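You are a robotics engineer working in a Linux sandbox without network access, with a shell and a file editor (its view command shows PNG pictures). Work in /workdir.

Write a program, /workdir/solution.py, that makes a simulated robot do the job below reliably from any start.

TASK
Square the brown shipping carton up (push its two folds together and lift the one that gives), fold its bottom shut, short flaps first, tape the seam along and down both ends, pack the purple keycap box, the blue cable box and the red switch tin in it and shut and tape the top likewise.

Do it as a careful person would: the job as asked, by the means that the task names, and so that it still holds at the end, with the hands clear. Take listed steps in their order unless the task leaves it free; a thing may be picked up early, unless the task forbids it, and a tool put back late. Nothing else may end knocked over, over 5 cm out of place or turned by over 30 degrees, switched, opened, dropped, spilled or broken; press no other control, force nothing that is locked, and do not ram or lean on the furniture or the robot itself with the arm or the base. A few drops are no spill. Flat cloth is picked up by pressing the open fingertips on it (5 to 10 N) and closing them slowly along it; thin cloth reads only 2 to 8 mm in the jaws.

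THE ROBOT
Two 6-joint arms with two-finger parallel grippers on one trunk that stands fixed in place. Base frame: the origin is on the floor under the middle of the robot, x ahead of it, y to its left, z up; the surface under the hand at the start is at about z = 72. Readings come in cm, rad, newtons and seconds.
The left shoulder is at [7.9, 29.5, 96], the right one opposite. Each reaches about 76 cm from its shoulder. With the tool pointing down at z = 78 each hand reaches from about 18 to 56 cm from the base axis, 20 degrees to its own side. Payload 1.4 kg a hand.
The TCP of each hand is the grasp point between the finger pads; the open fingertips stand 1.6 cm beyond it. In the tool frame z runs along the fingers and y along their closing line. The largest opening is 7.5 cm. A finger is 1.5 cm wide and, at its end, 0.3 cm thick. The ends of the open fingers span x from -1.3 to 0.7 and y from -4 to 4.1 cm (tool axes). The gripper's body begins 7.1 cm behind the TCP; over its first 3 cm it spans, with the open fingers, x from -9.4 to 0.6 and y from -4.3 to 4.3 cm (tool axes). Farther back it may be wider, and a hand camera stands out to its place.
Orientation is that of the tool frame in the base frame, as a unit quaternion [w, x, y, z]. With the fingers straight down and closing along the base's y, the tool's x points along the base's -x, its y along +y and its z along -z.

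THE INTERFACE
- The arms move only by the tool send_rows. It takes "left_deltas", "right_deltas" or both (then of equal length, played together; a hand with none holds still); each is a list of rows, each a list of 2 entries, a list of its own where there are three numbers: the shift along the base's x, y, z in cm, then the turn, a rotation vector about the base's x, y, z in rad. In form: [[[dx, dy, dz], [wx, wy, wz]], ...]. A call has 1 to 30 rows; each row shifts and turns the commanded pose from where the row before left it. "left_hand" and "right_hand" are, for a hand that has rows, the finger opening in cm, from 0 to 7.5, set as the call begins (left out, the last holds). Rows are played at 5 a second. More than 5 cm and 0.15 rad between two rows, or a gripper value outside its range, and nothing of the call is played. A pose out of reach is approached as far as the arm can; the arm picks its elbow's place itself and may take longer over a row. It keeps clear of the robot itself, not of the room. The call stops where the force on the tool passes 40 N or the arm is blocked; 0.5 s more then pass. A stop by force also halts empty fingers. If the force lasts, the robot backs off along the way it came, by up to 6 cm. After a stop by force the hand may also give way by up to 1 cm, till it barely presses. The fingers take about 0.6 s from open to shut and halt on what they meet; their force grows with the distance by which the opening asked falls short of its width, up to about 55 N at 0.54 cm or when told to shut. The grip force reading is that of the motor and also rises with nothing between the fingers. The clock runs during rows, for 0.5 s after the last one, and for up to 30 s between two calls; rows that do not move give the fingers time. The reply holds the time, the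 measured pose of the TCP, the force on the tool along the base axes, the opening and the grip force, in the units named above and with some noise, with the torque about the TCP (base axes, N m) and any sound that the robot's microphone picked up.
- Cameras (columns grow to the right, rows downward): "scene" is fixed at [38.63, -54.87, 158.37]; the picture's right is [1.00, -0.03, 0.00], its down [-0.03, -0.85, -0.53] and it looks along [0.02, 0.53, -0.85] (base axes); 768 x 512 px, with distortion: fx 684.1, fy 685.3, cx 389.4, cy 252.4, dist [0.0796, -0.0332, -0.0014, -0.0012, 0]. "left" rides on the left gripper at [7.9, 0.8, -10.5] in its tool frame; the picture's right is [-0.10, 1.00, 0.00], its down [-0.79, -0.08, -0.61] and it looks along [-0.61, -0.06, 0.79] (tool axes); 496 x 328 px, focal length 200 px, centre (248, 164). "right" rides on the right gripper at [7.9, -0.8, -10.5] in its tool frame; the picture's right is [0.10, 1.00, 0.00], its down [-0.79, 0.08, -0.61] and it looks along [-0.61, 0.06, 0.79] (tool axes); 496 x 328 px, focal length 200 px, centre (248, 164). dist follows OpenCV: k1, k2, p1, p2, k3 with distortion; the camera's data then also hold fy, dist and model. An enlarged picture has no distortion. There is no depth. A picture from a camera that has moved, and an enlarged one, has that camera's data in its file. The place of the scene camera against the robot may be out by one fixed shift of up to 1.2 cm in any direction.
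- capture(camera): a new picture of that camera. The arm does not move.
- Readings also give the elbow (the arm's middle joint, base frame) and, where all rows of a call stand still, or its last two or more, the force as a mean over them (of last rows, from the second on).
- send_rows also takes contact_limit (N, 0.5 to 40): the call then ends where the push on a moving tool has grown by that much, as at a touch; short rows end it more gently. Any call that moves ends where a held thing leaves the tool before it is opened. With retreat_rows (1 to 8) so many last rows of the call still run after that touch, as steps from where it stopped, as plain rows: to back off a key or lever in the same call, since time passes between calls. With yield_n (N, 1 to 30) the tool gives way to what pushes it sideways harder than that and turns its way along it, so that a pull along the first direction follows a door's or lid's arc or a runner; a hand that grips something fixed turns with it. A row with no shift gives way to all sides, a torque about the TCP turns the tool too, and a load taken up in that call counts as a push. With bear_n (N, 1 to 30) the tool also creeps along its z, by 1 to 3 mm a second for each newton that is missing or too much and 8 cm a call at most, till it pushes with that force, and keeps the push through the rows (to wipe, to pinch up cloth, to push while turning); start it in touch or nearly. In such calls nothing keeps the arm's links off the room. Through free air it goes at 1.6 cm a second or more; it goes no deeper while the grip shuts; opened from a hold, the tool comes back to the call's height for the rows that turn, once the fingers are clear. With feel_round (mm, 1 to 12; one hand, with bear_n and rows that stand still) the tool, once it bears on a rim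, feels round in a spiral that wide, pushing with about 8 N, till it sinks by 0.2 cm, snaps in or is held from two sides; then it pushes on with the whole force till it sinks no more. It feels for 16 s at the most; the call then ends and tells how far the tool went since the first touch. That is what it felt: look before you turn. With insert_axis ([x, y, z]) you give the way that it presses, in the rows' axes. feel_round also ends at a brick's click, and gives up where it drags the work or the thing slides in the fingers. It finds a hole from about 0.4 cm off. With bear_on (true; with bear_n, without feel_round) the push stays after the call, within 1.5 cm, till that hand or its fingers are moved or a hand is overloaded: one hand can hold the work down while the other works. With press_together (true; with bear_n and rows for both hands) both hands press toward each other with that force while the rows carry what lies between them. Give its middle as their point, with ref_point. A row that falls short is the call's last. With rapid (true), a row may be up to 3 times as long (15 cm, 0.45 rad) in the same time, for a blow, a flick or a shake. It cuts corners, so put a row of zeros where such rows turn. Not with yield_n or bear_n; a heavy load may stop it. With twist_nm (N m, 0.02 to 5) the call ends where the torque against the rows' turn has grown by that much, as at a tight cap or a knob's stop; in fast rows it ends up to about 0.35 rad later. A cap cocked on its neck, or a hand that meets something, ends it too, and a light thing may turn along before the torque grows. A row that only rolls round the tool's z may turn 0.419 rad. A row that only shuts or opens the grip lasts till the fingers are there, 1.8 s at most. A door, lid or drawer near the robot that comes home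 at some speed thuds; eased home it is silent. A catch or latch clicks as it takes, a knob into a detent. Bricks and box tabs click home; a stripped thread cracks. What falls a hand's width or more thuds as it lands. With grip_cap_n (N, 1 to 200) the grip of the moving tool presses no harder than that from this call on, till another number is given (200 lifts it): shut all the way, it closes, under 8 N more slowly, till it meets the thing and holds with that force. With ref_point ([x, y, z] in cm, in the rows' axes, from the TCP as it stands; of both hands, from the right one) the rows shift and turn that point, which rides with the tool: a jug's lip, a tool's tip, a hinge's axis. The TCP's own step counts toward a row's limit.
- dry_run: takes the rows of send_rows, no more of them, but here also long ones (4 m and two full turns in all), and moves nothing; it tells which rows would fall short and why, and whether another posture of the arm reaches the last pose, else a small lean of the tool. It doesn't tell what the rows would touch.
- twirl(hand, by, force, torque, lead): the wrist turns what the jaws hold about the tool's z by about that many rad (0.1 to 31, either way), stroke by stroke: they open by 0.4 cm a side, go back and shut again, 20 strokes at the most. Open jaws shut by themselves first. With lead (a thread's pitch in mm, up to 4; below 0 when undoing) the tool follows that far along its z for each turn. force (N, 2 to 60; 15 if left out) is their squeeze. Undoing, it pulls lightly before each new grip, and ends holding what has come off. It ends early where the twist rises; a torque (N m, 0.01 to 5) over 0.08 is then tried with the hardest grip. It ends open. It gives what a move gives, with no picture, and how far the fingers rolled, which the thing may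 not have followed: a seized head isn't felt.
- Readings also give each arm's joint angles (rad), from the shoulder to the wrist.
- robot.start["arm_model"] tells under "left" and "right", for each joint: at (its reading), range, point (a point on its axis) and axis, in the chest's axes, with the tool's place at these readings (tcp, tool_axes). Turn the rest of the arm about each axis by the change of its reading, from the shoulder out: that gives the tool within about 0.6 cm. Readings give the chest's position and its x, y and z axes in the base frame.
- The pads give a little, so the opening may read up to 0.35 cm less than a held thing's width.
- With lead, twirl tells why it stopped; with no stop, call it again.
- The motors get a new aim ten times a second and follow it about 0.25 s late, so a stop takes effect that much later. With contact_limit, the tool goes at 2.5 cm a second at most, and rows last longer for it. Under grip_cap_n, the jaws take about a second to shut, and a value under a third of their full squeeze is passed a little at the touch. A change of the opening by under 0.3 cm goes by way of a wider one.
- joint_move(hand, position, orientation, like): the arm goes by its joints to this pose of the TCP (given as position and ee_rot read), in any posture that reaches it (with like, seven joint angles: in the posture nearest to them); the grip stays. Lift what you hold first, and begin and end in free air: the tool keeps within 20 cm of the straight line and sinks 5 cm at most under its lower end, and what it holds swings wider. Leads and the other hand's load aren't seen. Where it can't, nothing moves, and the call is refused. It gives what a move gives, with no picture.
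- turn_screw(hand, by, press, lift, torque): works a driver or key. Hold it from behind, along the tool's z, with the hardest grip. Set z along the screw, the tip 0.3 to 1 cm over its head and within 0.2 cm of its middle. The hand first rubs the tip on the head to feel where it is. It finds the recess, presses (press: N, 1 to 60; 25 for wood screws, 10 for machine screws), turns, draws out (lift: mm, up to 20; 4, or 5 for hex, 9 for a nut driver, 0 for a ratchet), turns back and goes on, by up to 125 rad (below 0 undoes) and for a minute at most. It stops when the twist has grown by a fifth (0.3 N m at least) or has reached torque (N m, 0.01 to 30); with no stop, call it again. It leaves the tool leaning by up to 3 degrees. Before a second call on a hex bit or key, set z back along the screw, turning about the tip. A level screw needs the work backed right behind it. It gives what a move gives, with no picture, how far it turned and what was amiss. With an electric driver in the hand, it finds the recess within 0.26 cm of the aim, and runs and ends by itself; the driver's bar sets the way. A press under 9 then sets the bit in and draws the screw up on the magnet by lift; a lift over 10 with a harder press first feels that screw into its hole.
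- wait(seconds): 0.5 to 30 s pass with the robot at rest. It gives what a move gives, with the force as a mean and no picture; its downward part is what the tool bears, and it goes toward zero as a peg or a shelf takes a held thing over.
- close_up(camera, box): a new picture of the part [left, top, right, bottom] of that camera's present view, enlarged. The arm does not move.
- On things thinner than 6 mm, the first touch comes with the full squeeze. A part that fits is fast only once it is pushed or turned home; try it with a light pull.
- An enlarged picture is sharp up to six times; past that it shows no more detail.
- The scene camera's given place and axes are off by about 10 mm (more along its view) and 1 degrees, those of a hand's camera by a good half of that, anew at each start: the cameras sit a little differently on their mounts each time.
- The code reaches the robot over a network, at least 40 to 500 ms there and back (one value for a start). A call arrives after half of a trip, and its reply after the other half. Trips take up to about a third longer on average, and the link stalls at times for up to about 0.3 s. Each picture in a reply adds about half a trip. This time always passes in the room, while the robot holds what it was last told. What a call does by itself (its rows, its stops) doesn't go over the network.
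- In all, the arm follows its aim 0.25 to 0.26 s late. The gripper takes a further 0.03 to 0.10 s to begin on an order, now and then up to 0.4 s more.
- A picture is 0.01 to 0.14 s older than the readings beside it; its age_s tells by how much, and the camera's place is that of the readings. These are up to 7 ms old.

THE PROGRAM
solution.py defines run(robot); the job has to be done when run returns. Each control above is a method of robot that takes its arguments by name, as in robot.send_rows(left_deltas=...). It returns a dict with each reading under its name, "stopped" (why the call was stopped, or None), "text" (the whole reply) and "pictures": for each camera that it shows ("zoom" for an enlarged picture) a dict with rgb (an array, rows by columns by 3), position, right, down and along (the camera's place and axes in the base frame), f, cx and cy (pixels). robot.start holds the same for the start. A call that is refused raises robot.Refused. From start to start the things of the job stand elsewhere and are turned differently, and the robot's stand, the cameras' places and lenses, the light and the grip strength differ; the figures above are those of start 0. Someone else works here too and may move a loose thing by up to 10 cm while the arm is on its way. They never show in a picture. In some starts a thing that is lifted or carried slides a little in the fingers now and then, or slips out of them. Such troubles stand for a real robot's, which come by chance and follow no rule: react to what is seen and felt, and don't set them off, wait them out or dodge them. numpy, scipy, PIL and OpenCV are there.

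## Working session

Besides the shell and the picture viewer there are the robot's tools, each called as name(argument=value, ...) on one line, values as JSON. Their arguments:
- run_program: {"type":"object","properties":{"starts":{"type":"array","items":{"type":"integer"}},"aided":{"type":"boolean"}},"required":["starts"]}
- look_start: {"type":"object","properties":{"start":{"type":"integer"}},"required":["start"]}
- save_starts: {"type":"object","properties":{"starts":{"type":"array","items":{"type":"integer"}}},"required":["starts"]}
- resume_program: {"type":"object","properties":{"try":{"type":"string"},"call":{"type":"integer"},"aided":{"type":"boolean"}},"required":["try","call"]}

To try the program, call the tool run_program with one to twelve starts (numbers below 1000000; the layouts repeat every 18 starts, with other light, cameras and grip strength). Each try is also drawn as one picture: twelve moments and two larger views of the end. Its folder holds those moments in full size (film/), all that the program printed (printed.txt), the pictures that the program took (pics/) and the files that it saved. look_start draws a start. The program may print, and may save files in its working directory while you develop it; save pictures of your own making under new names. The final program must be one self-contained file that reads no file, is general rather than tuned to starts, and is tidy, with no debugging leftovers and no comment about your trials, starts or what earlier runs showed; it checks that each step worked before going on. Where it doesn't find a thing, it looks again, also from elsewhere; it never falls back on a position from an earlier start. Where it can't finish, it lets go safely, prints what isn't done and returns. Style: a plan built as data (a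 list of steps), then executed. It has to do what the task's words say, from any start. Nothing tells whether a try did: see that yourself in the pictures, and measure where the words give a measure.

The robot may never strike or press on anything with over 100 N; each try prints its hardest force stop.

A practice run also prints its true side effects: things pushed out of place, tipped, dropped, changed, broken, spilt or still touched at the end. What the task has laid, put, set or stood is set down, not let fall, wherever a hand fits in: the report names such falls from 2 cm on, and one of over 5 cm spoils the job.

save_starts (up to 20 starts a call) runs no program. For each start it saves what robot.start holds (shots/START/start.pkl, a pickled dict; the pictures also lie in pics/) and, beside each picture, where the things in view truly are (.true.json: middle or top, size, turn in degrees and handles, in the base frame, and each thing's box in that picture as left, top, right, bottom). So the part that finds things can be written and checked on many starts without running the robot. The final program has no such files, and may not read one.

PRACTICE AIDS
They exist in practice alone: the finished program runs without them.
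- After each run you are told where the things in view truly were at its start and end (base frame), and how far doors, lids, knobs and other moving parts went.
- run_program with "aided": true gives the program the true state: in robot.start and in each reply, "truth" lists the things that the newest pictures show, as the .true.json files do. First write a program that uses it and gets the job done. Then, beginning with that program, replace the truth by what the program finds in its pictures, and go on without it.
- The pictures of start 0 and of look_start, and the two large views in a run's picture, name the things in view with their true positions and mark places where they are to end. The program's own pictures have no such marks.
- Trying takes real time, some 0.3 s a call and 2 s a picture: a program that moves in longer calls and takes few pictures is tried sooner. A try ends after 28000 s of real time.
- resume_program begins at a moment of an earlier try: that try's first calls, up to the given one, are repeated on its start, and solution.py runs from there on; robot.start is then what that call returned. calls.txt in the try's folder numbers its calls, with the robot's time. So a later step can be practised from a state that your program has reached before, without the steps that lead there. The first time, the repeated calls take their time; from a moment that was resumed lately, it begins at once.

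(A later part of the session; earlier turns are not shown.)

```bash
cd /workdir; ls src; wc -l src/[a-z]_*.py; ls runs | tail -15
```

```text
a_geom.py
b_arms.py
c_things.py
d_vision.py
dbg.py
dry.py
e_job.py
ed.py
f_see.py
fake.py
g_items.py
h_gun.py
i_square.py
j_flaps.py
k_tape.py
l_pack.py
log.txt
m_plan.py
mk.sh
state_0.pkl
state_1.pkl
t1.py
t2.py
t3.py
tail.py
td.py
v001_blue.jpg
v002_blue.jpg
v003_blue.jpg
v004_blue.jpg
v005_survey.jpg
v006_survey.jpg
v007_survey.jpg
v008_survey.jpg
v009_fail58.jpg
v010_fail58.jpg
v011_fail58.jpg
v012_fail75.jpg
v013_fail75.jpg
v014_fail75.jpg
v015_fail92.jpg
v016_fail92.jpg
v017_fail92.jpg
v018_fail.jpg
v019_fail.jpg
v020_fail.jpg
  114 src/a_geom.py
  320 src/b_arms.py
  154 src/c_things.py
  332 src/d_vision.py
  128 src/e_job.py
  138 src/f_see.py
  122 src/g_items.py
   62 src/h_gun.py
  161 src/i_square.py
  156 src/j_flaps.py
  122 src/k_tape.py
  107 src/l_pack.py
   99 src/m_plan.py
 2015 total
063_start43
064_start43
065_start43
066_start38
066_start45
066_start48
066_start49
066_start50
066_start51
066_start52
066_start53
066_start57
066_start61
066_start62
066_start64
```

```bash
cd /workdir/src; cat i_square.py
```

```text
    # ---- opening the carton

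    def feel_board(self, fingers):
        """Lower the fingertips, whose goals fingers(height) gives, onto the board. Gives the heights that they read there."""
        body = self.body
        body.move(fingers(1.5), step=2)
        body.settle(*body.arms)
        body.move({arm: tip(p + 1.6 * R[:, 2], R, -Z * 3) for arm, (p, R, _) in fingers(0).items()}, step=.3)
        return {arm: arm.tip[2] - BOARD for arm in body.arms}

    def opening_place(self):
        """Where both arms reach the flat carton well, one fold facing each."""
        return vec(42, max(self.board[1], -17), 0)

    def place_flat(self):
        end = self.opening_place()
        for _ in range(5):
            (x, y, _), turn = self.carton.centre, self.carton.turn
            if abs(x - end[0]) < 4.5 and -3 < y - end[1] < 5 and abs(turn) < 8:
                return
            self.slide_flat(end if abs(turn) < 50 else vec(end[0], y, 35 * np.sign(turn)))
        raise Trouble('the flat carton did not go to its place')

    def slide_flat(self, end):
        """Slide the flat carton's middle to an x, y and turn, between two fingertips on its folds or its flaps' edges.

        The left fold is so low that the finger there has to stay on the board.
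        """
        body, by_folds = self.body, abs(self.carton.turn) < 50
        edge = Y * 18.2 if by_folds else X * 12.7 * np.sign(self.carton.turn)

        def where():
            return np.r_[(self.carton.centre + self.carton.axes @ unit(edge) * 1.5)[:2], self.carton.turn]

        def finger(arm, place, out, up, press=0):
            way = rz(place[2]) @ unit(edge) * arm.sign
            point = vec(*place[:2], BOARD + up) + way * (norm(edge) + out)
            reach = point - arm.base
            lean = unit(np.cross(reach, Z)) * np.clip((norm(reach[:2]) - 43) * 2, 0, 50) + np.cross(Z, way) * 5
            return tip(point, spin(lean) @ rz(place[2] / 2 if by_folds else bearing(reach)) @ DOWN, -Z * press)

        def beside(place, up):
            return {self.left: finger(self.left, place, .3, up), self.right: finger(self.right, place, 3.3, up)}

        def clamp(place, left, right):
            return {self.left: finger(self.left, place, left, floor[self.left] + (0 if by_folds else .5), 1.2 * by_folds),
                    self.right: finger(self.right, place, right, floor[self.right] + (.3 if by_folds else .5))}
        self.approach(self.see_carton, lambda: beside(where(), 7), 0)
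        start = where()
        floor = self.feel_board(lambda up: beside(start, up))
        body.both([clamp(start, .3, 3.3), clamp(start, .3, -.5), clamp(start, -1.2, -1.2)], step=.6)
        say('clamped', *[(arm.tip - (*start[:2], BOARD + floor[arm])) @ rz(start[2]) for arm in body.arms], truth()[:26])
        body.both([clamp(place, -1.2, -1.2) for place in np.linspace(start, end, 14)], step=.8)
        say('slid', *[(arm.tip - (*end[:2], BOARD + floor[arm])) @ rz(end[2]) for arm in body.arms], truth()[:26])
        body.both([clamp(end, .3, .3), clamp(end, 1, 1), {arm: finger(arm, end, 1.5, 9) for arm in body.arms}], step=1)
        self.carton = Carton(*(end + rz(end[2]) @ Y * 7.5))
        self.see_carton()

    def square(self):
        """Push the two folds together, lift the right one, and fold the tube past square so that it stays open."""
        body, left, right = self.body, self.left, self.right

        def stop(up, push=(0, 0, 0)):
            axes = self.carton.axes
            return tip(vec(*self.carton.at(0, 11.5, 0)[:2], BOARD + up), axes @ rx(-48) @ DOWN, axes @ push)

        def pusher(out, up, force=0):
            axes = self.carton.axes
            return tip(vec(*self.carton.at(0, -26 - out, 0)[:2], BOARD + up), axes @ rx(-10) @ DOWN, axes @ Y * force)

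        def squeeze(force, up):
            body.move({left: stop(floor[left], (0, -.8 * force, -5)), right: pusher(-1.6, floor[right] + up, force)},
                      step=.5, hold=2)
            say(round(force), carton.local(left.tip), carton.local(right.tip), right.felt(right.tip), '%.2f' % right.lag[4], truth()[:40])

        def lifter(angle, force):
            spoke = vec(0, -cos(angle), sin(angle))
            fold = vec(0, -10.6, .3) + spoke * 15.4
            R = carton.axes @ ry(-min(angle, 90) / 3) @ rx(-np.clip(angle / 3.6, 10, 28)) @ DOWN
            push = carton.axes @ unit(unit(fold - (0, 11.5, 0)) * .8 + spoke * .2) * -force
            return tip(carton.at(*fold) + R[:, 2] * min(2, 1 + angle / 40) - R[:, 1] * .6 + push * .11, R, push)

        def swing(*arc):
            body.both([{left: stop(floor[left], (0, -.8 * lifter(angle, force)[2][1], -2)),
                        right: lifter(angle, force)} for angle, force in arc], step=.6)
            say(arc[-1], norm(left.tip - right.tip), carton.local(left.tip), truth()[:40])

        def break_open():
            body.move({left: stop(floor[left], -Z * 4)})
            body.move({right: [pusher(1.5, floor[right] + .4), pusher(-1.6, floor[right] + .4, 4)]}, step=.5)
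            squeeze(10, .4)
            if right.felt(right.tip)[1] < 5:
                raise Trouble('a finger slid over its fold')
            for force in 18, 24:
                squeeze(force, 1.3)
            squeeze(force + np.clip((MOST_LAG - abs(right.lag[4])) * 55, 0, 7), 1.3)
        self.see_carton()
        if abs(self.carton.corner - 90) < 20:
            return
        flat = self.carton.corner > 173
        if flat:
            self.place_flat()
        self.approach(self.see_carton, lambda: {left: stop(7), right: pusher(1.5, 7)}, 0)
        carton = self.carton
        self.shapes = [replace(carton, corner=corner) for corner in (178, 160, 135, 110, 85)]
        floor = self.feel_board(lambda up: {left: stop(up), right: pusher(1.5, up)})
        if flat:
            break_open()
        else:
            swing((180 - carton.corner, 0))
        arc = (10, 26), (15, 22), (20, 20), (30, 17), (45, 12)
        swing(*[stage for stage in arc if stage[0] > 180 - carton.corner], (65, 7))
        if norm(left.tip - right.tip) > 34.3:
            swing((45, 7), (30, 7), (15, 7), (5, 7), (5, 0))
            raise Trouble('the folds did not give')
        swing((90, 4), (105, 3))
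        body.move({left: left.by(vec(0, 12, 14))})
        body.move({right: [lifter(angle, 3) for angle in (112, 120, 127, 133)]}, step=.8)
        body.call('wait', seconds=15)
        say(truth())
        body.move({right: [lifter(angle, 0) for angle in (125, 115, 105, 97, 90, 82)]}, step=.8)
        body.move({right: right.by(vec(0, -2.5, 4))}, step=1)
        self.carton = replace(carton, corner=92)
        self.see_carton(corner=8)
        if abs(self.carton.corner - 90) > 20:
            raise Trouble('the carton did not open')

    def stand(self):
        """Tip the tube up by a bottom flap and stand it on its top flaps."""
        body, arm = self.body, self.right

        def fork(pivot, tilt, gap, depth=5, shift=(0, 0, 0)):
            """The upper flap's edge rests on the lower finger while the tube is tipped about its far edge."""
            axes = self.carton.axes
            R = axes @ ry(np.clip(tilt, 37, 72) - 90) @ rx(12) @ rz(90) @ DOWN
            return tip(pivot + axes @ (ry(tilt) @ (-24.8, 0, 15.5) + shift) + R @ (0, -gap / 2, depth), R)

        def lying(*way):
            return fork(self.carton.at(12.4, 15 * cos(self.carton.corner), 0), *way)
        if self.carton.stance == 'standing':
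            return
        self.approach(self.see_carton, lambda: {arm: lying(0, 6.5, 5, (-5.5, 0, 6))}, 6.5)
        stood = Carton(FOLD_AT[0] - 2, min(self.carton.y, -5), self.carton.turn, 'standing', 95)
        self.shapes.append(stood)
        foot = vec(stood.x, stood.y, BOARD) - stood.axes[:, 0] * 7.8
        body.move({arm: [lying(0, 6.5, 5, (-5.5, 0, 0)), lying(0, 6.5, 5, (-.5, 0, 0))]}, step=1.2)
        body.move({arm: [lying(tilt, 6.5) for tilt in (10, 20)]}, step=1.2)
        say('forked', truth())
        for tilt, gap in (28, 4), (34, 2), (38, 0):
            body.move({arm: lying(tilt, gap)}, {arm: gap}, step=.8, hold=2, grip_cap_n=200)
        say('pinch', arm.gap, truth())
        self.check_grip(arm, CARD, 'bottom flap', .2)
        body.move({arm: [arm.by(Z * 2), fork(foot + Z * 2, 72, 0)]}, step=1.5)
        body.move({arm: fork(foot, 72, 0)}, step=.7)
        say('72', truth())
        self.carton = stood
        body.grip(arm, 2.5)
        body.move({arm: [fork(foot, tilt, 0, 4) for tilt in (78, 84, 90)]}, step=.8)
        body.move({arm: arm.by(vec(-1, 0, 7), ry(-10))})
        self.see_carton(corner=8)
```

```bash
cd /workdir/src; cat a_geom.py b_arms.py
```

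```text
"""Square a flat carton, fold and tape its bottom, pack three things in it, fold and tape its top.

Lengths are in cm, forces in newtons, joint angles in radians and all other angles in degrees.
A pose is (position, rotation matrix). A goal is a pose, with the push of the tool as an optional third entry.
"""
import re
from contextlib import suppress
from dataclasses import dataclass, field, replace

import cv2
import numpy as np
from scipy.optimize import lsq_linear
from scipy.spatial.transform import Rotation

X, Y, Z = np.eye(3)
DOWN = np.diag([-1., 1, -1])
BOARD = 72.9                # the work frame is calibrated so that the packing board's top lies at this height


class Trouble(Exception):
    """A step did not work."""


# ---------------------------------------------------------------- geometry

def vec(*values):
    return np.array(values, float)


def norm(v):
    return float(np.linalg.norm(v))


def unit(v):
    return np.asarray(v, float) / norm(v)


def sin(angle):
    return np.sin(np.radians(angle))


def cos(angle):
    return np.cos(np.radians(angle))


def wrap(angle, period=360):
    return (angle + period / 2) % period - period / 2


def bearing(v):
    return np.degrees(np.arctan2(v[1], v[0]))


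def ramp(x, zero, one):
    return np.clip((x - zero) / (one - zero), 0, 1)


def rx(a):
    return np.array([[1, 0, 0], [0, cos(a), -sin(a)], [0, sin(a), cos(a)]])


def ry(a):
    return np.array([[cos(a), 0, sin(a)], [0, 1, 0], [-sin(a), 0, cos(a)]])


def rz(a):
    return np.array([[cos(a), -sin(a), 0], [sin(a), cos(a), 0], [0, 0, 1]])


def spin(turn):
    """Rotation matrix of a rotation vector in degrees."""
    return cv2.Rodrigues(np.radians(np.asarray(turn, float)))[0]


def rotvec(R):
    return Rotation.from_matrix(R).as_rotvec()


def frame(z, x):
    z = unit(z)
    x = unit(x - z * (x @ z))
    return np.column_stack([x, np.cross(z, x), z])


def between(a, b, t):
    return a[0] + (b[0] - a[0]) * t, spin(np.degrees(rotvec(b[1] @ a[1].T)) * t) @ a[1]


def tip(point, R, push=(0, 0, 0)):
    """The goal that puts the fingertips at a point and has them push there."""
    return point - 1.6 * R[:, 2], R, np.r_[push, np.cross(R[:, 2] * .016, push)]


def carry(balls, p, R):
    """Balls (rows of x, y, z, radius) taken from a frame into its parent."""
    return np.c_[balls[:, :3] @ R.T + p, balls[:, 3]]


def stack(boxes):
    """Boxes (centre, axes, half size) as three arrays."""
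    return tuple(np.array(part, float) for part in zip(*boxes))


def box_gap(balls, boxes, axis=None):
    """The least gap between balls and boxes; with axis 0, one for each box."""
    centres, axes, halves = boxes
    d = np.abs(np.einsum('nbi,bij->nbj', balls[:, None, :3] - centres, axes)) - halves
    return (np.linalg.norm(np.maximum(d, 0), axis=2) + np.minimum(d.max(2), 0) - balls[:, 3:]).min(axis)


def ball_gap(a, b):
    return (np.linalg.norm(a[:, None, :3] - b[:, :3], axis=2) - a[:, 3:] - b[:, 3]).min()


# ---------------------------------------------------------------- arms

LOW = vec(-2.58, -1.53, .7, -1.533, -1.533, -2.055)
HIGH = vec(2.58, 2.05, 3.05, 1.533, 1.533, 2.055)
STIFFNESS = vec(80, 80, 80, 10, 10, 10)             # N m per rad
MOST_LAG = .48                                      # a joint that lags by more counts as blocked
CHEST = stack([((4, 0, 88), np.eye(3), (12, 42.5, 2))])


def hand_parts(gap):
    """The gripper as groups of balls in the tool frame; each group spans a convex part."""
    def finger(side, *corners):
        return [(x, side * (gap / 2 + y), z, .2) for x, z, thick in corners for y in (.2, thick - .2)]
    ends = (.5, 1.4, .4), (-.5, 1.4, .4), (.5, -.5, .7), (-2.3, -.5, .7), (.5, -2.3, 1), (-4, -2.3, 1)
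    knee = (.5, -4.2, 1.8), (-3, -4.2, 1.8), (-5.8, -4.2, 1.8)
    root = (.5, -6.3, 2.6), (-3, -6.3, 2.6), (-6.3, -6.3, 2.6), (-9.6, -6.1, 2.6)
    parts = [finger(side, *knee, *rest) for side in (1, -1) for rest in (ends, root)]
    parts.append([(x, y, -8.1, 1.1) for x in (-.5, -3.2, -6, -8.7) for y in (-3.5, 0, 3.5)])
    parts.append([(-4.5, 0, z, 2.9) for z in (-11, -14)])
    parts.append([(x, 0, -12.5, .7) for x in (0, 2, 4, 6)] + [(8.9, 0, -12.3, 2)])
    return [np.array(part) for part in parts]


class Arm:
    """One arm's kinematics and commanded state. Joint angles are those that the motors read."""

    def __init__(self, name, sign):
        self.name, self.sign = name, sign
        self.base = vec(6, 30 * sign, 96)
        self.zero, self.shift, self.mount = np.zeros(6), np.zeros(3), np.zeros(6)
        self.friction = vec(7, 21, 17, 13, 9, 11) / 1000
        self.load = None                            # weight, its centre and its balls, in the tool frame
        self.read = self.q = self.command = self.want = self.gap = self.rest = None
        self.slip, self.bias, self.push = np.zeros(6), np.zeros(6), np.zeros(6)

    def chain(self, q, shift=0):
        """Points and axes of the six joints, and the tool's pose."""
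        q = np.degrees(q)
        turret = rz(q[0])
        upper, fore, wrist = (turret @ ry(a) for a in (q[1], q[1] + q[2] - 90, q[1] + q[2] + q[3] - 90))
        R = wrist @ rz(q[4]) @ rx(q[5]) @ ry(90)
        points = np.cumsum([self.base + shift, turret[:, 0] * 2, upper[:, 2] * 26.4, fore @ (24.5, 0, 6),
                            wrist[:, 0] * 7.4, np.zeros(3)], axis=0)
        axes = np.array([Z, *[turret[:, 1]] * 3, wrist[:, 2], R[:, 2]])
        return points, axes, (points[5] + R @ (4.4, 0, 16.63), R)

    def inverse(self, p, R):
        w = p - R @ (4.4, 0, 16.63) - self.base
        M = rz(-bearing(w)) @ R @ ry(-90)
        pitch = (np.arctan2(-M[2, 0], M[0, 0]) + 2) % (2 * np.pi) - 2
        out, up = np.hypot(w[0], w[1]) - 2 - 7.4 * np.cos(pitch), w[2] + 7.4 * np.sin(pitch)
        upper, fore = 26.4, np.hypot(24.5, 6)
        bend = np.arccos(np.clip((out ** 2 + up ** 2 - upper ** 2 - fore ** 2) / (2 * upper * fore), -1, 1))
        shoulder = np.arctan2(out, up) - np.arctan2(fore * np.sin(bend), upper + fore * np.cos(bend))
        elbow = bend + np.arctan2(6, 24.5)
        return vec(np.arctan2(w[1], w[0]), shoulder, elbow, pitch + np.pi / 2 - shoulder - elbow,
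                   np.arcsin(np.clip(M[1, 0], -1, 1)), np.arctan2(-M[1, 2], M[1, 1]))

    def place(self, q):
        """Where the tool truly is at these readings."""
        return self.chain(q + self.zero, self.shift)[2]

    def jacobian(self, q, at=None):
        points, axes, (p, _) = self.chain(q + self.zero, self.shift)
        return np.c_[np.cross(axes, ((p if at is None else at) - points) / 100), axes].T

    def limits(self):
        return np.maximum(LOW, LOW - .03 - self.zero), np.minimum(HIGH, HIGH + .03 - self.zero)

    def margin(self, goal):
        """How far the joints stay from their ends at a pose; below zero it is out of reach."""
        q = self.inverse(goal[0] - self.shift, goal[1]) - self.zero
        low, high = self.limits()
        return min((q - low).min(), (high - q).min())

    def joints(self, goal):
        """Readings for a true pose. At a joint's end the tool leans rather than miss its place."""
        p, R = goal[:2]
        low, high = self.limits()
        free = self.inverse(p - self.shift, R) - self.zero
        q = np.clip(free, low, high)
        weight = vec(1, 1, 1, .02, .02, .02)
        for _ in range(8 if (q != free).any() else 0):
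            now = self.place(q)
            miss = np.r_[(p - now[0]) / 100, rotvec(R @ now[1].T)] * weight
            system = np.vstack([self.jacobian(q) * weight[:, None], np.eye(6) * .005])
            q = q + lsq_linear(system, np.r_[miss, np.zeros(6)], (low - q - 1e-9, high - q + 1e-9), method='bvls').x
        return q

    def parts(self, q, gap=None):
        """Hand, links and load as groups of balls."""
        points, axes, pose = self.chain(q + self.zero, self.shift)
        _, shoulder, elbow, wrist, yoke, _ = points
        ridge = elbow + unit(np.cross(wrist - elbow, axes[1])) * 6
        links = [[(*yoke, 3.8), (*(yoke + axes[4] * 6.5), 4), (*wrist, 4.5)],
                 [(*p, 3.5) for p in np.linspace(wrist, ridge, 6)],
                 [(*p, 4.5) for p in np.linspace(shoulder, elbow, 6)] + [(*ridge, 4.5)]]
        tool = hand_parts(self.gap if gap is None else gap) + ([self.load[2]] if self.load else [])
        return [carry(part, *pose) for part in tool] + [np.array(link) for link in links]

    def balls(self, q, gap=None):
        return np.vstack(self.parts(q, gap))

    def weight(self, R):
        """The wrench that bears the load."""
        if not self.load:
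            return np.zeros(6)
        return np.r_[Z, np.cross(R @ self.load[1] / 100, Z)] * self.load[0]

    def aim(self, pose, push):
        """The command that brings the soft joints to a pose against friction, load and the wanted push."""
        q = self.joints(pose)
        self.slip = np.clip(self.slip + (q - self.q) / .004, -1, 1)
        self.q, self.want, self.push = q, pose, push
        lead = self.slip * self.friction + self.bias + self.jacobian(q).T @ (push + self.weight(pose[1])) / STIFFNESS
        return self.chain(np.clip(q + lead, LOW, HIGH))[2]

    def felt(self, at):
        """The force that the tool puts on the world at a point, from the lag of the joints."""
        torque = (self.lag - self.slip * self.friction / 2) * STIFFNESS
        torque -= self.jacobian(self.read).T @ self.weight(self.pose[1])
        trust = 1 / (self.friction * STIFFNESS)
        return np.linalg.lstsq(self.jacobian(self.read, at)[:3].T * trust[:, None], torque * trust, rcond=None)[0]

    def sync(self):
        """Take the measured pose as the wanted one."""
        self.q, self.want = self.read, self.pose
        self.slip, self.bias, self.push = np.zeros(6), np.zeros(6), np.zeros(6)

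    def by(self, shift, turn=np.eye(3)):
        return self.want[0] + shift, turn @ self.want[1]

    @property
    def pose(self):
        return self.place(self.read)

    @property
    def lag(self):
        return self.inverse(*self.command) - self.read

    @property
    def tip(self):
        p, R = self.pose
        return p + 1.6 * R[:, 2]

    @property
    def away(self):
        return self.place(self.rest)

    def choose_rest(self, eye):
        """Choose a posture out at the side that hides little of the work from a camera."""
        rays = np.mgrid[22:63:4, -46:39:4, BOARD:BOARD + 21:20].reshape(3, -1).T - eye
        rays /= np.linalg.norm(rays, axis=1, keepdims=True)

        def hidden(q):
            balls = self.balls(q)
            return (np.linalg.norm(np.cross(rays[:, None], balls[:, :3] - eye), axis=2) < balls[:, 3] + 2).any(1).mean()
        self.rest = min((vec(self.sign * swing, *fold, 0, 0) for swing in (.8, 1.1, 1.4, 1.6)
                         for fold in ((-.25, 1.65, 1.15), (.1, 2.1, .5), (.45, 1.7, .3), (-.5, 2.4, .1))),
                        key=lambda q: hidden(q) + abs(q[0]) / 30)


class Body:
    """Both arms, moved together through the robot's calls."""

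    def __init__(self, robot):
        self.robot = robot
        self.left, self.right = self.arms = Arm('left', 1), Arm('right', -1)
        self.heard = []
        self.note(robot.start)
        for arm in self.arms:
            arm.sync()
            arm.command = arm.pose
            arm.choose_rest(vec(*robot.start['pictures']['scene']['position']))

    def note(self, reply):
        for arm in self.arms:
            if arm.name + '_position' in reply:
                R = Rotation.from_quat(np.roll(reply[arm.name + '_ee_rot'], -1)).as_matrix()
                arm.read = arm.inverse(vec(*reply[arm.name + '_position']), R)
                arm.gap = reply[arm.name + '_finger_gap']
        for sounds in re.findall(r'heard: (.*)', reply.get('text', '')):
            self.heard += re.findall(r'\w+', sounds)
        return reply

    def call(self, name, **arguments):
        return self.note(getattr(self.robot, name)(**arguments))

    def other(self, arm):
        return self.right if arm is self.left else self.left

    def play(self, paths, grips=None, **options):
        """Send lists of commanded poses, one list for each moving arm."""
        rows = {arm: [arm.command] for arm in paths}
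        for poses in zip(*paths.values()):
            last = [rows[arm][-1] for arm in paths]
            n = 1 + int(max(max(norm(b[0] - a[0]) / 4.8, norm(rotvec(b[1] @ a[1].T)) / .145)
                            for a, b in zip(last, poses)))
            for arm, a, b in zip(paths, last, poses):
                rows[arm] += [between(a, b, (i + 1) / n) for i in range(n)]
        options.update({arm.name + '_hand': float(gap) for arm, gap in (grips or {}).items()})
        for arm, poses in rows.items():
            options[arm.name + '_deltas'] = [[(b[0] - a[0]).tolist(), rotvec(b[1] @ a[1].T).tolist()]
                                             for a, b in zip(poses, poses[1:31])]
        reply = self.call('send_rows', **options)
        text, stopped = reply['text'], reply['stopped']
        ended = re.search(r'(?:stopped in|as far as the arm can:) rows? (\d+)', text)
        done = int(ended.group(1)) if ended else 30
        for arm, poses in rows.items():
            arm.command = arm.chain(arm.read)[2] if stopped else poses[min(done, len(poses) - 1)]
            if arm.name + ' hand out of reach' in text:
                arm.command = between(poses[done - 1], arm.command, .3)
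                self.reset(arm)
        let_go = 'left the tool' in text and not any(arm.load for arm in paths)
        short = any(float(cm) > 1 or float(rad) > .1 for cm, rad in re.findall(r'short by ([\d.]+) cm and ([\d.]+) rad', text))
        if short or stopped and not let_go:
            for arm in paths:
                arm.sync()
                if f'({arm.name} hand): the held thing left' in text:
                    arm.load = None
            raise Trouble(stopped or 'a move fell short')
        rest = {arm: poses[done + 1:] for arm, poses in rows.items()}
        if any(rest.values()):
            self.play(rest)

    def reset(self, arm):
        """Bring an arm's commanded pose back to its measured one."""
        p, R = arm.chain(arm.read)[2]
        with suppress(self.robot.Refused):
            self.call('joint_move', hand=arm.name, position=p.tolist(),
                      orientation=np.roll(Rotation.from_matrix(R).as_quat(), 1).tolist())
            arm.command = p, R

    def move(self, goals, grips=None, step=3., turn=6.5, hold=1, **options):
        """Go straight through goals (one or a list for each arm), by at most so much a row."""
        goals = {arm: goal if isinstance(goal, list) else [goal] for arm, goal in goals.items()}
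        for arm in grips or {}:
            goals.setdefault(arm, [(*arm.want, arm.push)])
        paths = {arm: [] for arm in goals}
        for i in range(max(map(len, goals.values()))):
            legs = {}
            for arm, way in goals.items():
                p, R, *push = way[min(i, len(way) - 1)]
                legs[arm] = arm.want, (p, R), arm.push, np.r_[(*push, np.zeros(6))][:6]
            n = max(max(norm(b[0] - a[0]) / step, np.degrees(norm(rotvec(b[1] @ a[1].T))) / turn, norm(g - f) / 2.5)
                    for a, b, f, g in legs.values())
            shares = np.linspace(0, 1, int(n - 1e-6) + 2)[1:]
            for arm, (a, b, f, g) in legs.items():
                paths[arm] += [arm.aim(between(a, b, t), f + (g - f) * t) for t in shares]
        self.play({arm: path + path[-1:] * hold for arm, path in paths.items()}, grips, **options)

    def both(self, stages, **pace):
        """Move both arms through stages, each of which has a goal for either arm."""
        self.move({arm: [stage[arm] for stage in stages] for arm in self.arms}, **pace)

    def grip(self, arm, gap):
        self.move({}, {arm: gap}, hold=4)

    def shut(self, arm, squeeze=200):
        self.move({}, {arm: 0}, hold=6, grip_cap_n=squeeze)

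    def settle(self, *arms):
        """Take out what the joints' friction has left of a move in free air."""
        off = [arm for arm in arms if norm(arm.pose[0] - arm.place(arm.q)[0]) > .2]
        for arm in off:
            miss = arm.q - arm.read
            large = np.abs(miss) > vec(2, 2, 2, 4, 4, 4) / 1000
            arm.slip = np.where(large, np.sign(miss), arm.slip)
            arm.bias = np.clip(arm.bias + large * miss * .8, -arm.friction, arm.friction)
        if off:
            self.play({arm: [arm.aim(arm.want, arm.push)] * 2 for arm in off})

    def room(self, arm, q, boxes, gap=None):
        return self.clearances(arm, q, boxes, gap).min()

    def clearances(self, arm, q, boxes, gap=None):
        """An arm's clearance from each of some boxes, from the chest, from its own upper arm and from the other arm."""
        *hand, wrist, forearm, upper = arm.parts(q, gap)
        balls = np.vstack([*hand, wrist, forearm, upper])
        return np.r_[box_gap(balls, boxes, 0), box_gap(balls[:-len(upper)], CHEST),
                     ball_gap(np.vstack(hand), upper) - 1, self.apart(arm, q, balls)]

    def apart(self, arm, q, balls=None):
        """How much nearer an arm may come to the other one."""
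        other = self.other(arm)
        return ball_gap(arm.balls(q) if balls is None else balls, other.balls(other.q)) - 4

    def travel(self, arm, goal, boxes, gap=None):
        """Go to a pose by the joints, round whatever is in the way."""
        start, end = arm.q, arm.joints(goal)
        wide = max(arm.gap, gap or 0)
        grips = None if gap is None or abs(gap - arm.gap) < .15 else {arm: gap}
        if norm(end - start) < .02 and not grips:
            return
        first, last = (self.clearances(arm, q, boxes, wide) - .3 for q in (start, end))

        def spread(way, pace):
            return np.vstack([np.linspace(a, b, int(np.abs((b - a) * (2, 2, 2, 1, 1, 1)).max() / pace) + 2)[1:]
                              for a, b in zip(way, way[1:])])

        def clear(way):
            steps = spread(way, .08)
            return all((self.clearances(arm, q, boxes, wide)
                        > np.minimum(first + 4 * norm(q - start), last + 4 * norm(q - end)).clip(max=2)).all()
                       for q in np.vstack([steps[2::5], steps]))
        rng = np.random.default_rng(0)
        for attempt in range(400):
            way = [start, end]
            if attempt:
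                reach = min(.25 + attempt / 80, 1)
                lift = vec(0, -.7, 0, 0, 0, 0) * rng.random() + rng.normal(size=6) * vec(.25, .15, .3, .4, .3, .3)
                way[1:1] = [np.clip(start + (end - start) * t + (lift + rng.normal(size=6) * .1) * reach, *arm.limits())
                            for t in (rng.uniform(0, .4), rng.uniform(.6, 1))]
            if clear(way):
                arm.bias = np.zeros(6)
                path = [arm.aim(arm.place(q), np.zeros(6)) for q in spread(way, .13)]
                return self.play({arm: path + path[-1:]}, grips)
        raise Trouble(f'no free way for the {arm.name} arm')
```

```bash
cd /workdir; grep -n -A28 'STEP 4' runs/066_start51/log.txt | cut -c1-260 | head -70; sed -n '160,166p' runs/066_start51/calls.txt | cut -c1-300
```

```text
16:#151 STEP 4 square the carton up
17-#152 see [43.  -5.5 73.5] -7 w177 [ 0. -0. -0.  0.] 1.00 48 T [43.2 -5.3 73.5] -7 t0 w178 b 0 0 0? 0? t 0 0 0? 0?
18-#157 see [42.9 -5.5 73.5] -7 w178 [ 0. -0. -0.  0.] 0.94 164 T [43.2 -5.3 73.5] -7 t0 w178 b 0 0 0 0? t 0 0 0 0
19-#163 10 [ 0.4 11.5 -0.2] [  0.4 -24.1  -0. ] [ 1.7 10.   0.8] 0.14 T [43.3 -4.  73.5] -8 t0 w178 b 0 0 0 0 
20-#164 18 [ 0.5 11.3 -0.2] [  0.8 -23.7   0.6] [ 2.7 17.3  5. ] 0.27 T [43.5 -3.9 73.8] -7 t1 w178 b 0 0 0 0 
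21-  [165] stopped in row 5 (right hand): the arm was blocked; the commanded pose is now the measured one
22-Could not square the carton up: stopped in row 5 (right hand): the arm was blocked; the commanded pose is now the measured one
23-#165 TROUBLE #165 stopped in row 5 (right hand): the arm was blocked; the commanded pose is now the measured [('square', 1478), ('break_open', 1465), ('squeeze', 1442)] T [43.5 -3.8 73.9] -7 t0 w175 b 0 0 0 0 t 0 0 0 0
24-#179 see [43.4 -2.2 73.5] -6 w177 [ 0. -0. -0.  0.] 1.00 210 T?? [43.5 -1.9 73.5] -7 t0 w178? b 0? 0? 0? 0? t 0? 0? 0? 0?
25-#179 see [43.4 -2.2 73.5] -6 w177 [ 0. -0. -0.  0.] 1.00 210 T?? [43.5 -1.9 73.5] -7 t0 w178? b 0? 0? 0? 0? t 0? 0? 0? 0?
26-#179 see [43.4 -2.2 73.5] -6 w177 [ 0. -0. -0.  0.] 1.00 212 T?? [43.5 -1.9 73.5] -7 t0 w178? b 0? 0? 0? 0? t 0? 0? 0? 0?
27-#179 see [43.  -2.4 73.9] -7 w175 [ 0. -0. -0.  0.] 0.69 132 T?? [43.5 -1.9 73.5] -7 t0 w178? b 0? 0? 0? 0? t 0? 0? 0? 0?
28-#179 see [ 40.6 -10.2  80.6] -7 w101 [ 0.  0. -0.  0.] 0.24 55 T?? [43.5 -1.9 73.5] -7 t0 w178? b 0? 0? 0? 0? t 0? 0? 0? 0?
29-#179 see [ 42.4 -10.4  80.6] -6 w101 [ 0. -0. -0.  0.] 0.38 84 T?? [43.5 -1.9 73.5] -7 t0 w178? b 0? 0? 0? 0? t 0? 0? 0? 0?
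30-#180 see [43.3 -2.1 73.5] -6 w177 [ 0.  0. -0.  0.] 1.00 135 T?? [43.5 -1.9 73.5] -7 t0 w178? b 0? 0? 0? 0? t 0? 0? 0? 0?
31-#185 see [43.2 -2.1 73.5] -6 w178 [ 0.  0. -0.  0.] 0.96 164 T [43.5 -1.9 73.5] -7 t0 w178 b 0 0 0 0 t 0 0 0 0
32-#191 10 [ 0.5 11.6 -0.3] [  0.3 -23.9   0.3] [ 1.   8.6 -1.3] 0.15 T [43.5 -0.5 73.5] -8 t0 w178 b 0 0 0 0?
33-#192 18 [ 0.6 11.6 -0.2] [  0.7 -23.4   0.9] [ 1.8 16.   3.5] 0.27 T [43.8 -0.3 73.8] -7 t1 w178 b 0 0 0 0?
34-  [193] stopped in row 5 (right hand): the arm was blocked; the commanded pose is now the measured one
35-Could not square the carton up: stopped in row 5 (right hand): the arm was blocked; the commanded pose is now the measured one
36-#193 TROUBLE #193 stopped in row 5 (right hand): the arm was blocked; the commanded pose is now the measured [('square', 1478), ('break_open', 1465), ('squeeze', 1442)] T [43.8 -0.2 73.8] -7 t0 w176 b 0 0 0 0? t 0 0 0 0
37-#207 see [43.6 -1.4 73.5] -7 w177 [ 0.  0. -0.  0.] 1.00 208 T?? [43.8 -1.1 73.5] -7 t0 w178? b 0? 0? 0? 0? t 0? 0? 0? 0?
38-#207 see [43.6 -1.4 73.5] -7 w177 [ 0.  0. -0.  0.] 1.00 207 T?? [43.8 -1.1 73.5] -7 t0 w178? b 0? 0? 0? 0? t 0? 0? 0? 0?
39-#207 see [43.6 -1.5 73.5] -7 w177 [ 0.  0. -0.  0.] 1.00 209 T?? [43.8 -1.1 73.5] -7 t0 w178? b 0? 0? 0? 0? t 0? 0? 0? 0?
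40-#207 see [41.8 -3.1 75.1] -8 w166 [ 0.  0. -0.  0.] 0.36 67 T?? [43.8 -1.1 73.5] -7 t0 w178? b 0? 0? 0? 0? t 0? 0? 0? 0?
41-#207 see [40.8 -9.6 80.6] -8 w102 [ 0.  0. -0.  0.] 0.28 59 T?? [43.8 -1.1 73.5] -7 t0 w178? b 0? 0? 0? 0? t 0? 0? 0? 0?
42-#207 see [42.5 -9.8 80.6] -7 w102 [ 0.  0. -0.  0.] 0.38 82 T?? [43.8 -1.1 73.5] -7 t0 w178? b 0? 0? 0? 0? t 0? 0? 0? 0?
43-#208 see [43.5 -1.3 73.5] -7 w177 [ 0.  0. -0.  0.] 1.00 131 T?? [43.8 -1.1 73.5] -7 t0 w178? b 0? 0? 0? 0? t 0? 0? 0? 0?
44-#213 see [43.5 -1.4 73.5] -7 w178 [ 0.  0. -0.  0.] 0.95 161 T [43.8 -1.1 73.5] -7 t0 w178 b 0 0 0 0 t 0 0 0 0
160 340.2 s send_rows
161 341.4 s send_rows
162 344.3 s send_rows
163 346.4 s send_rows
164 348.4 s send_rows
165 350.8 s send_rows
166 351.1 s close_up
```

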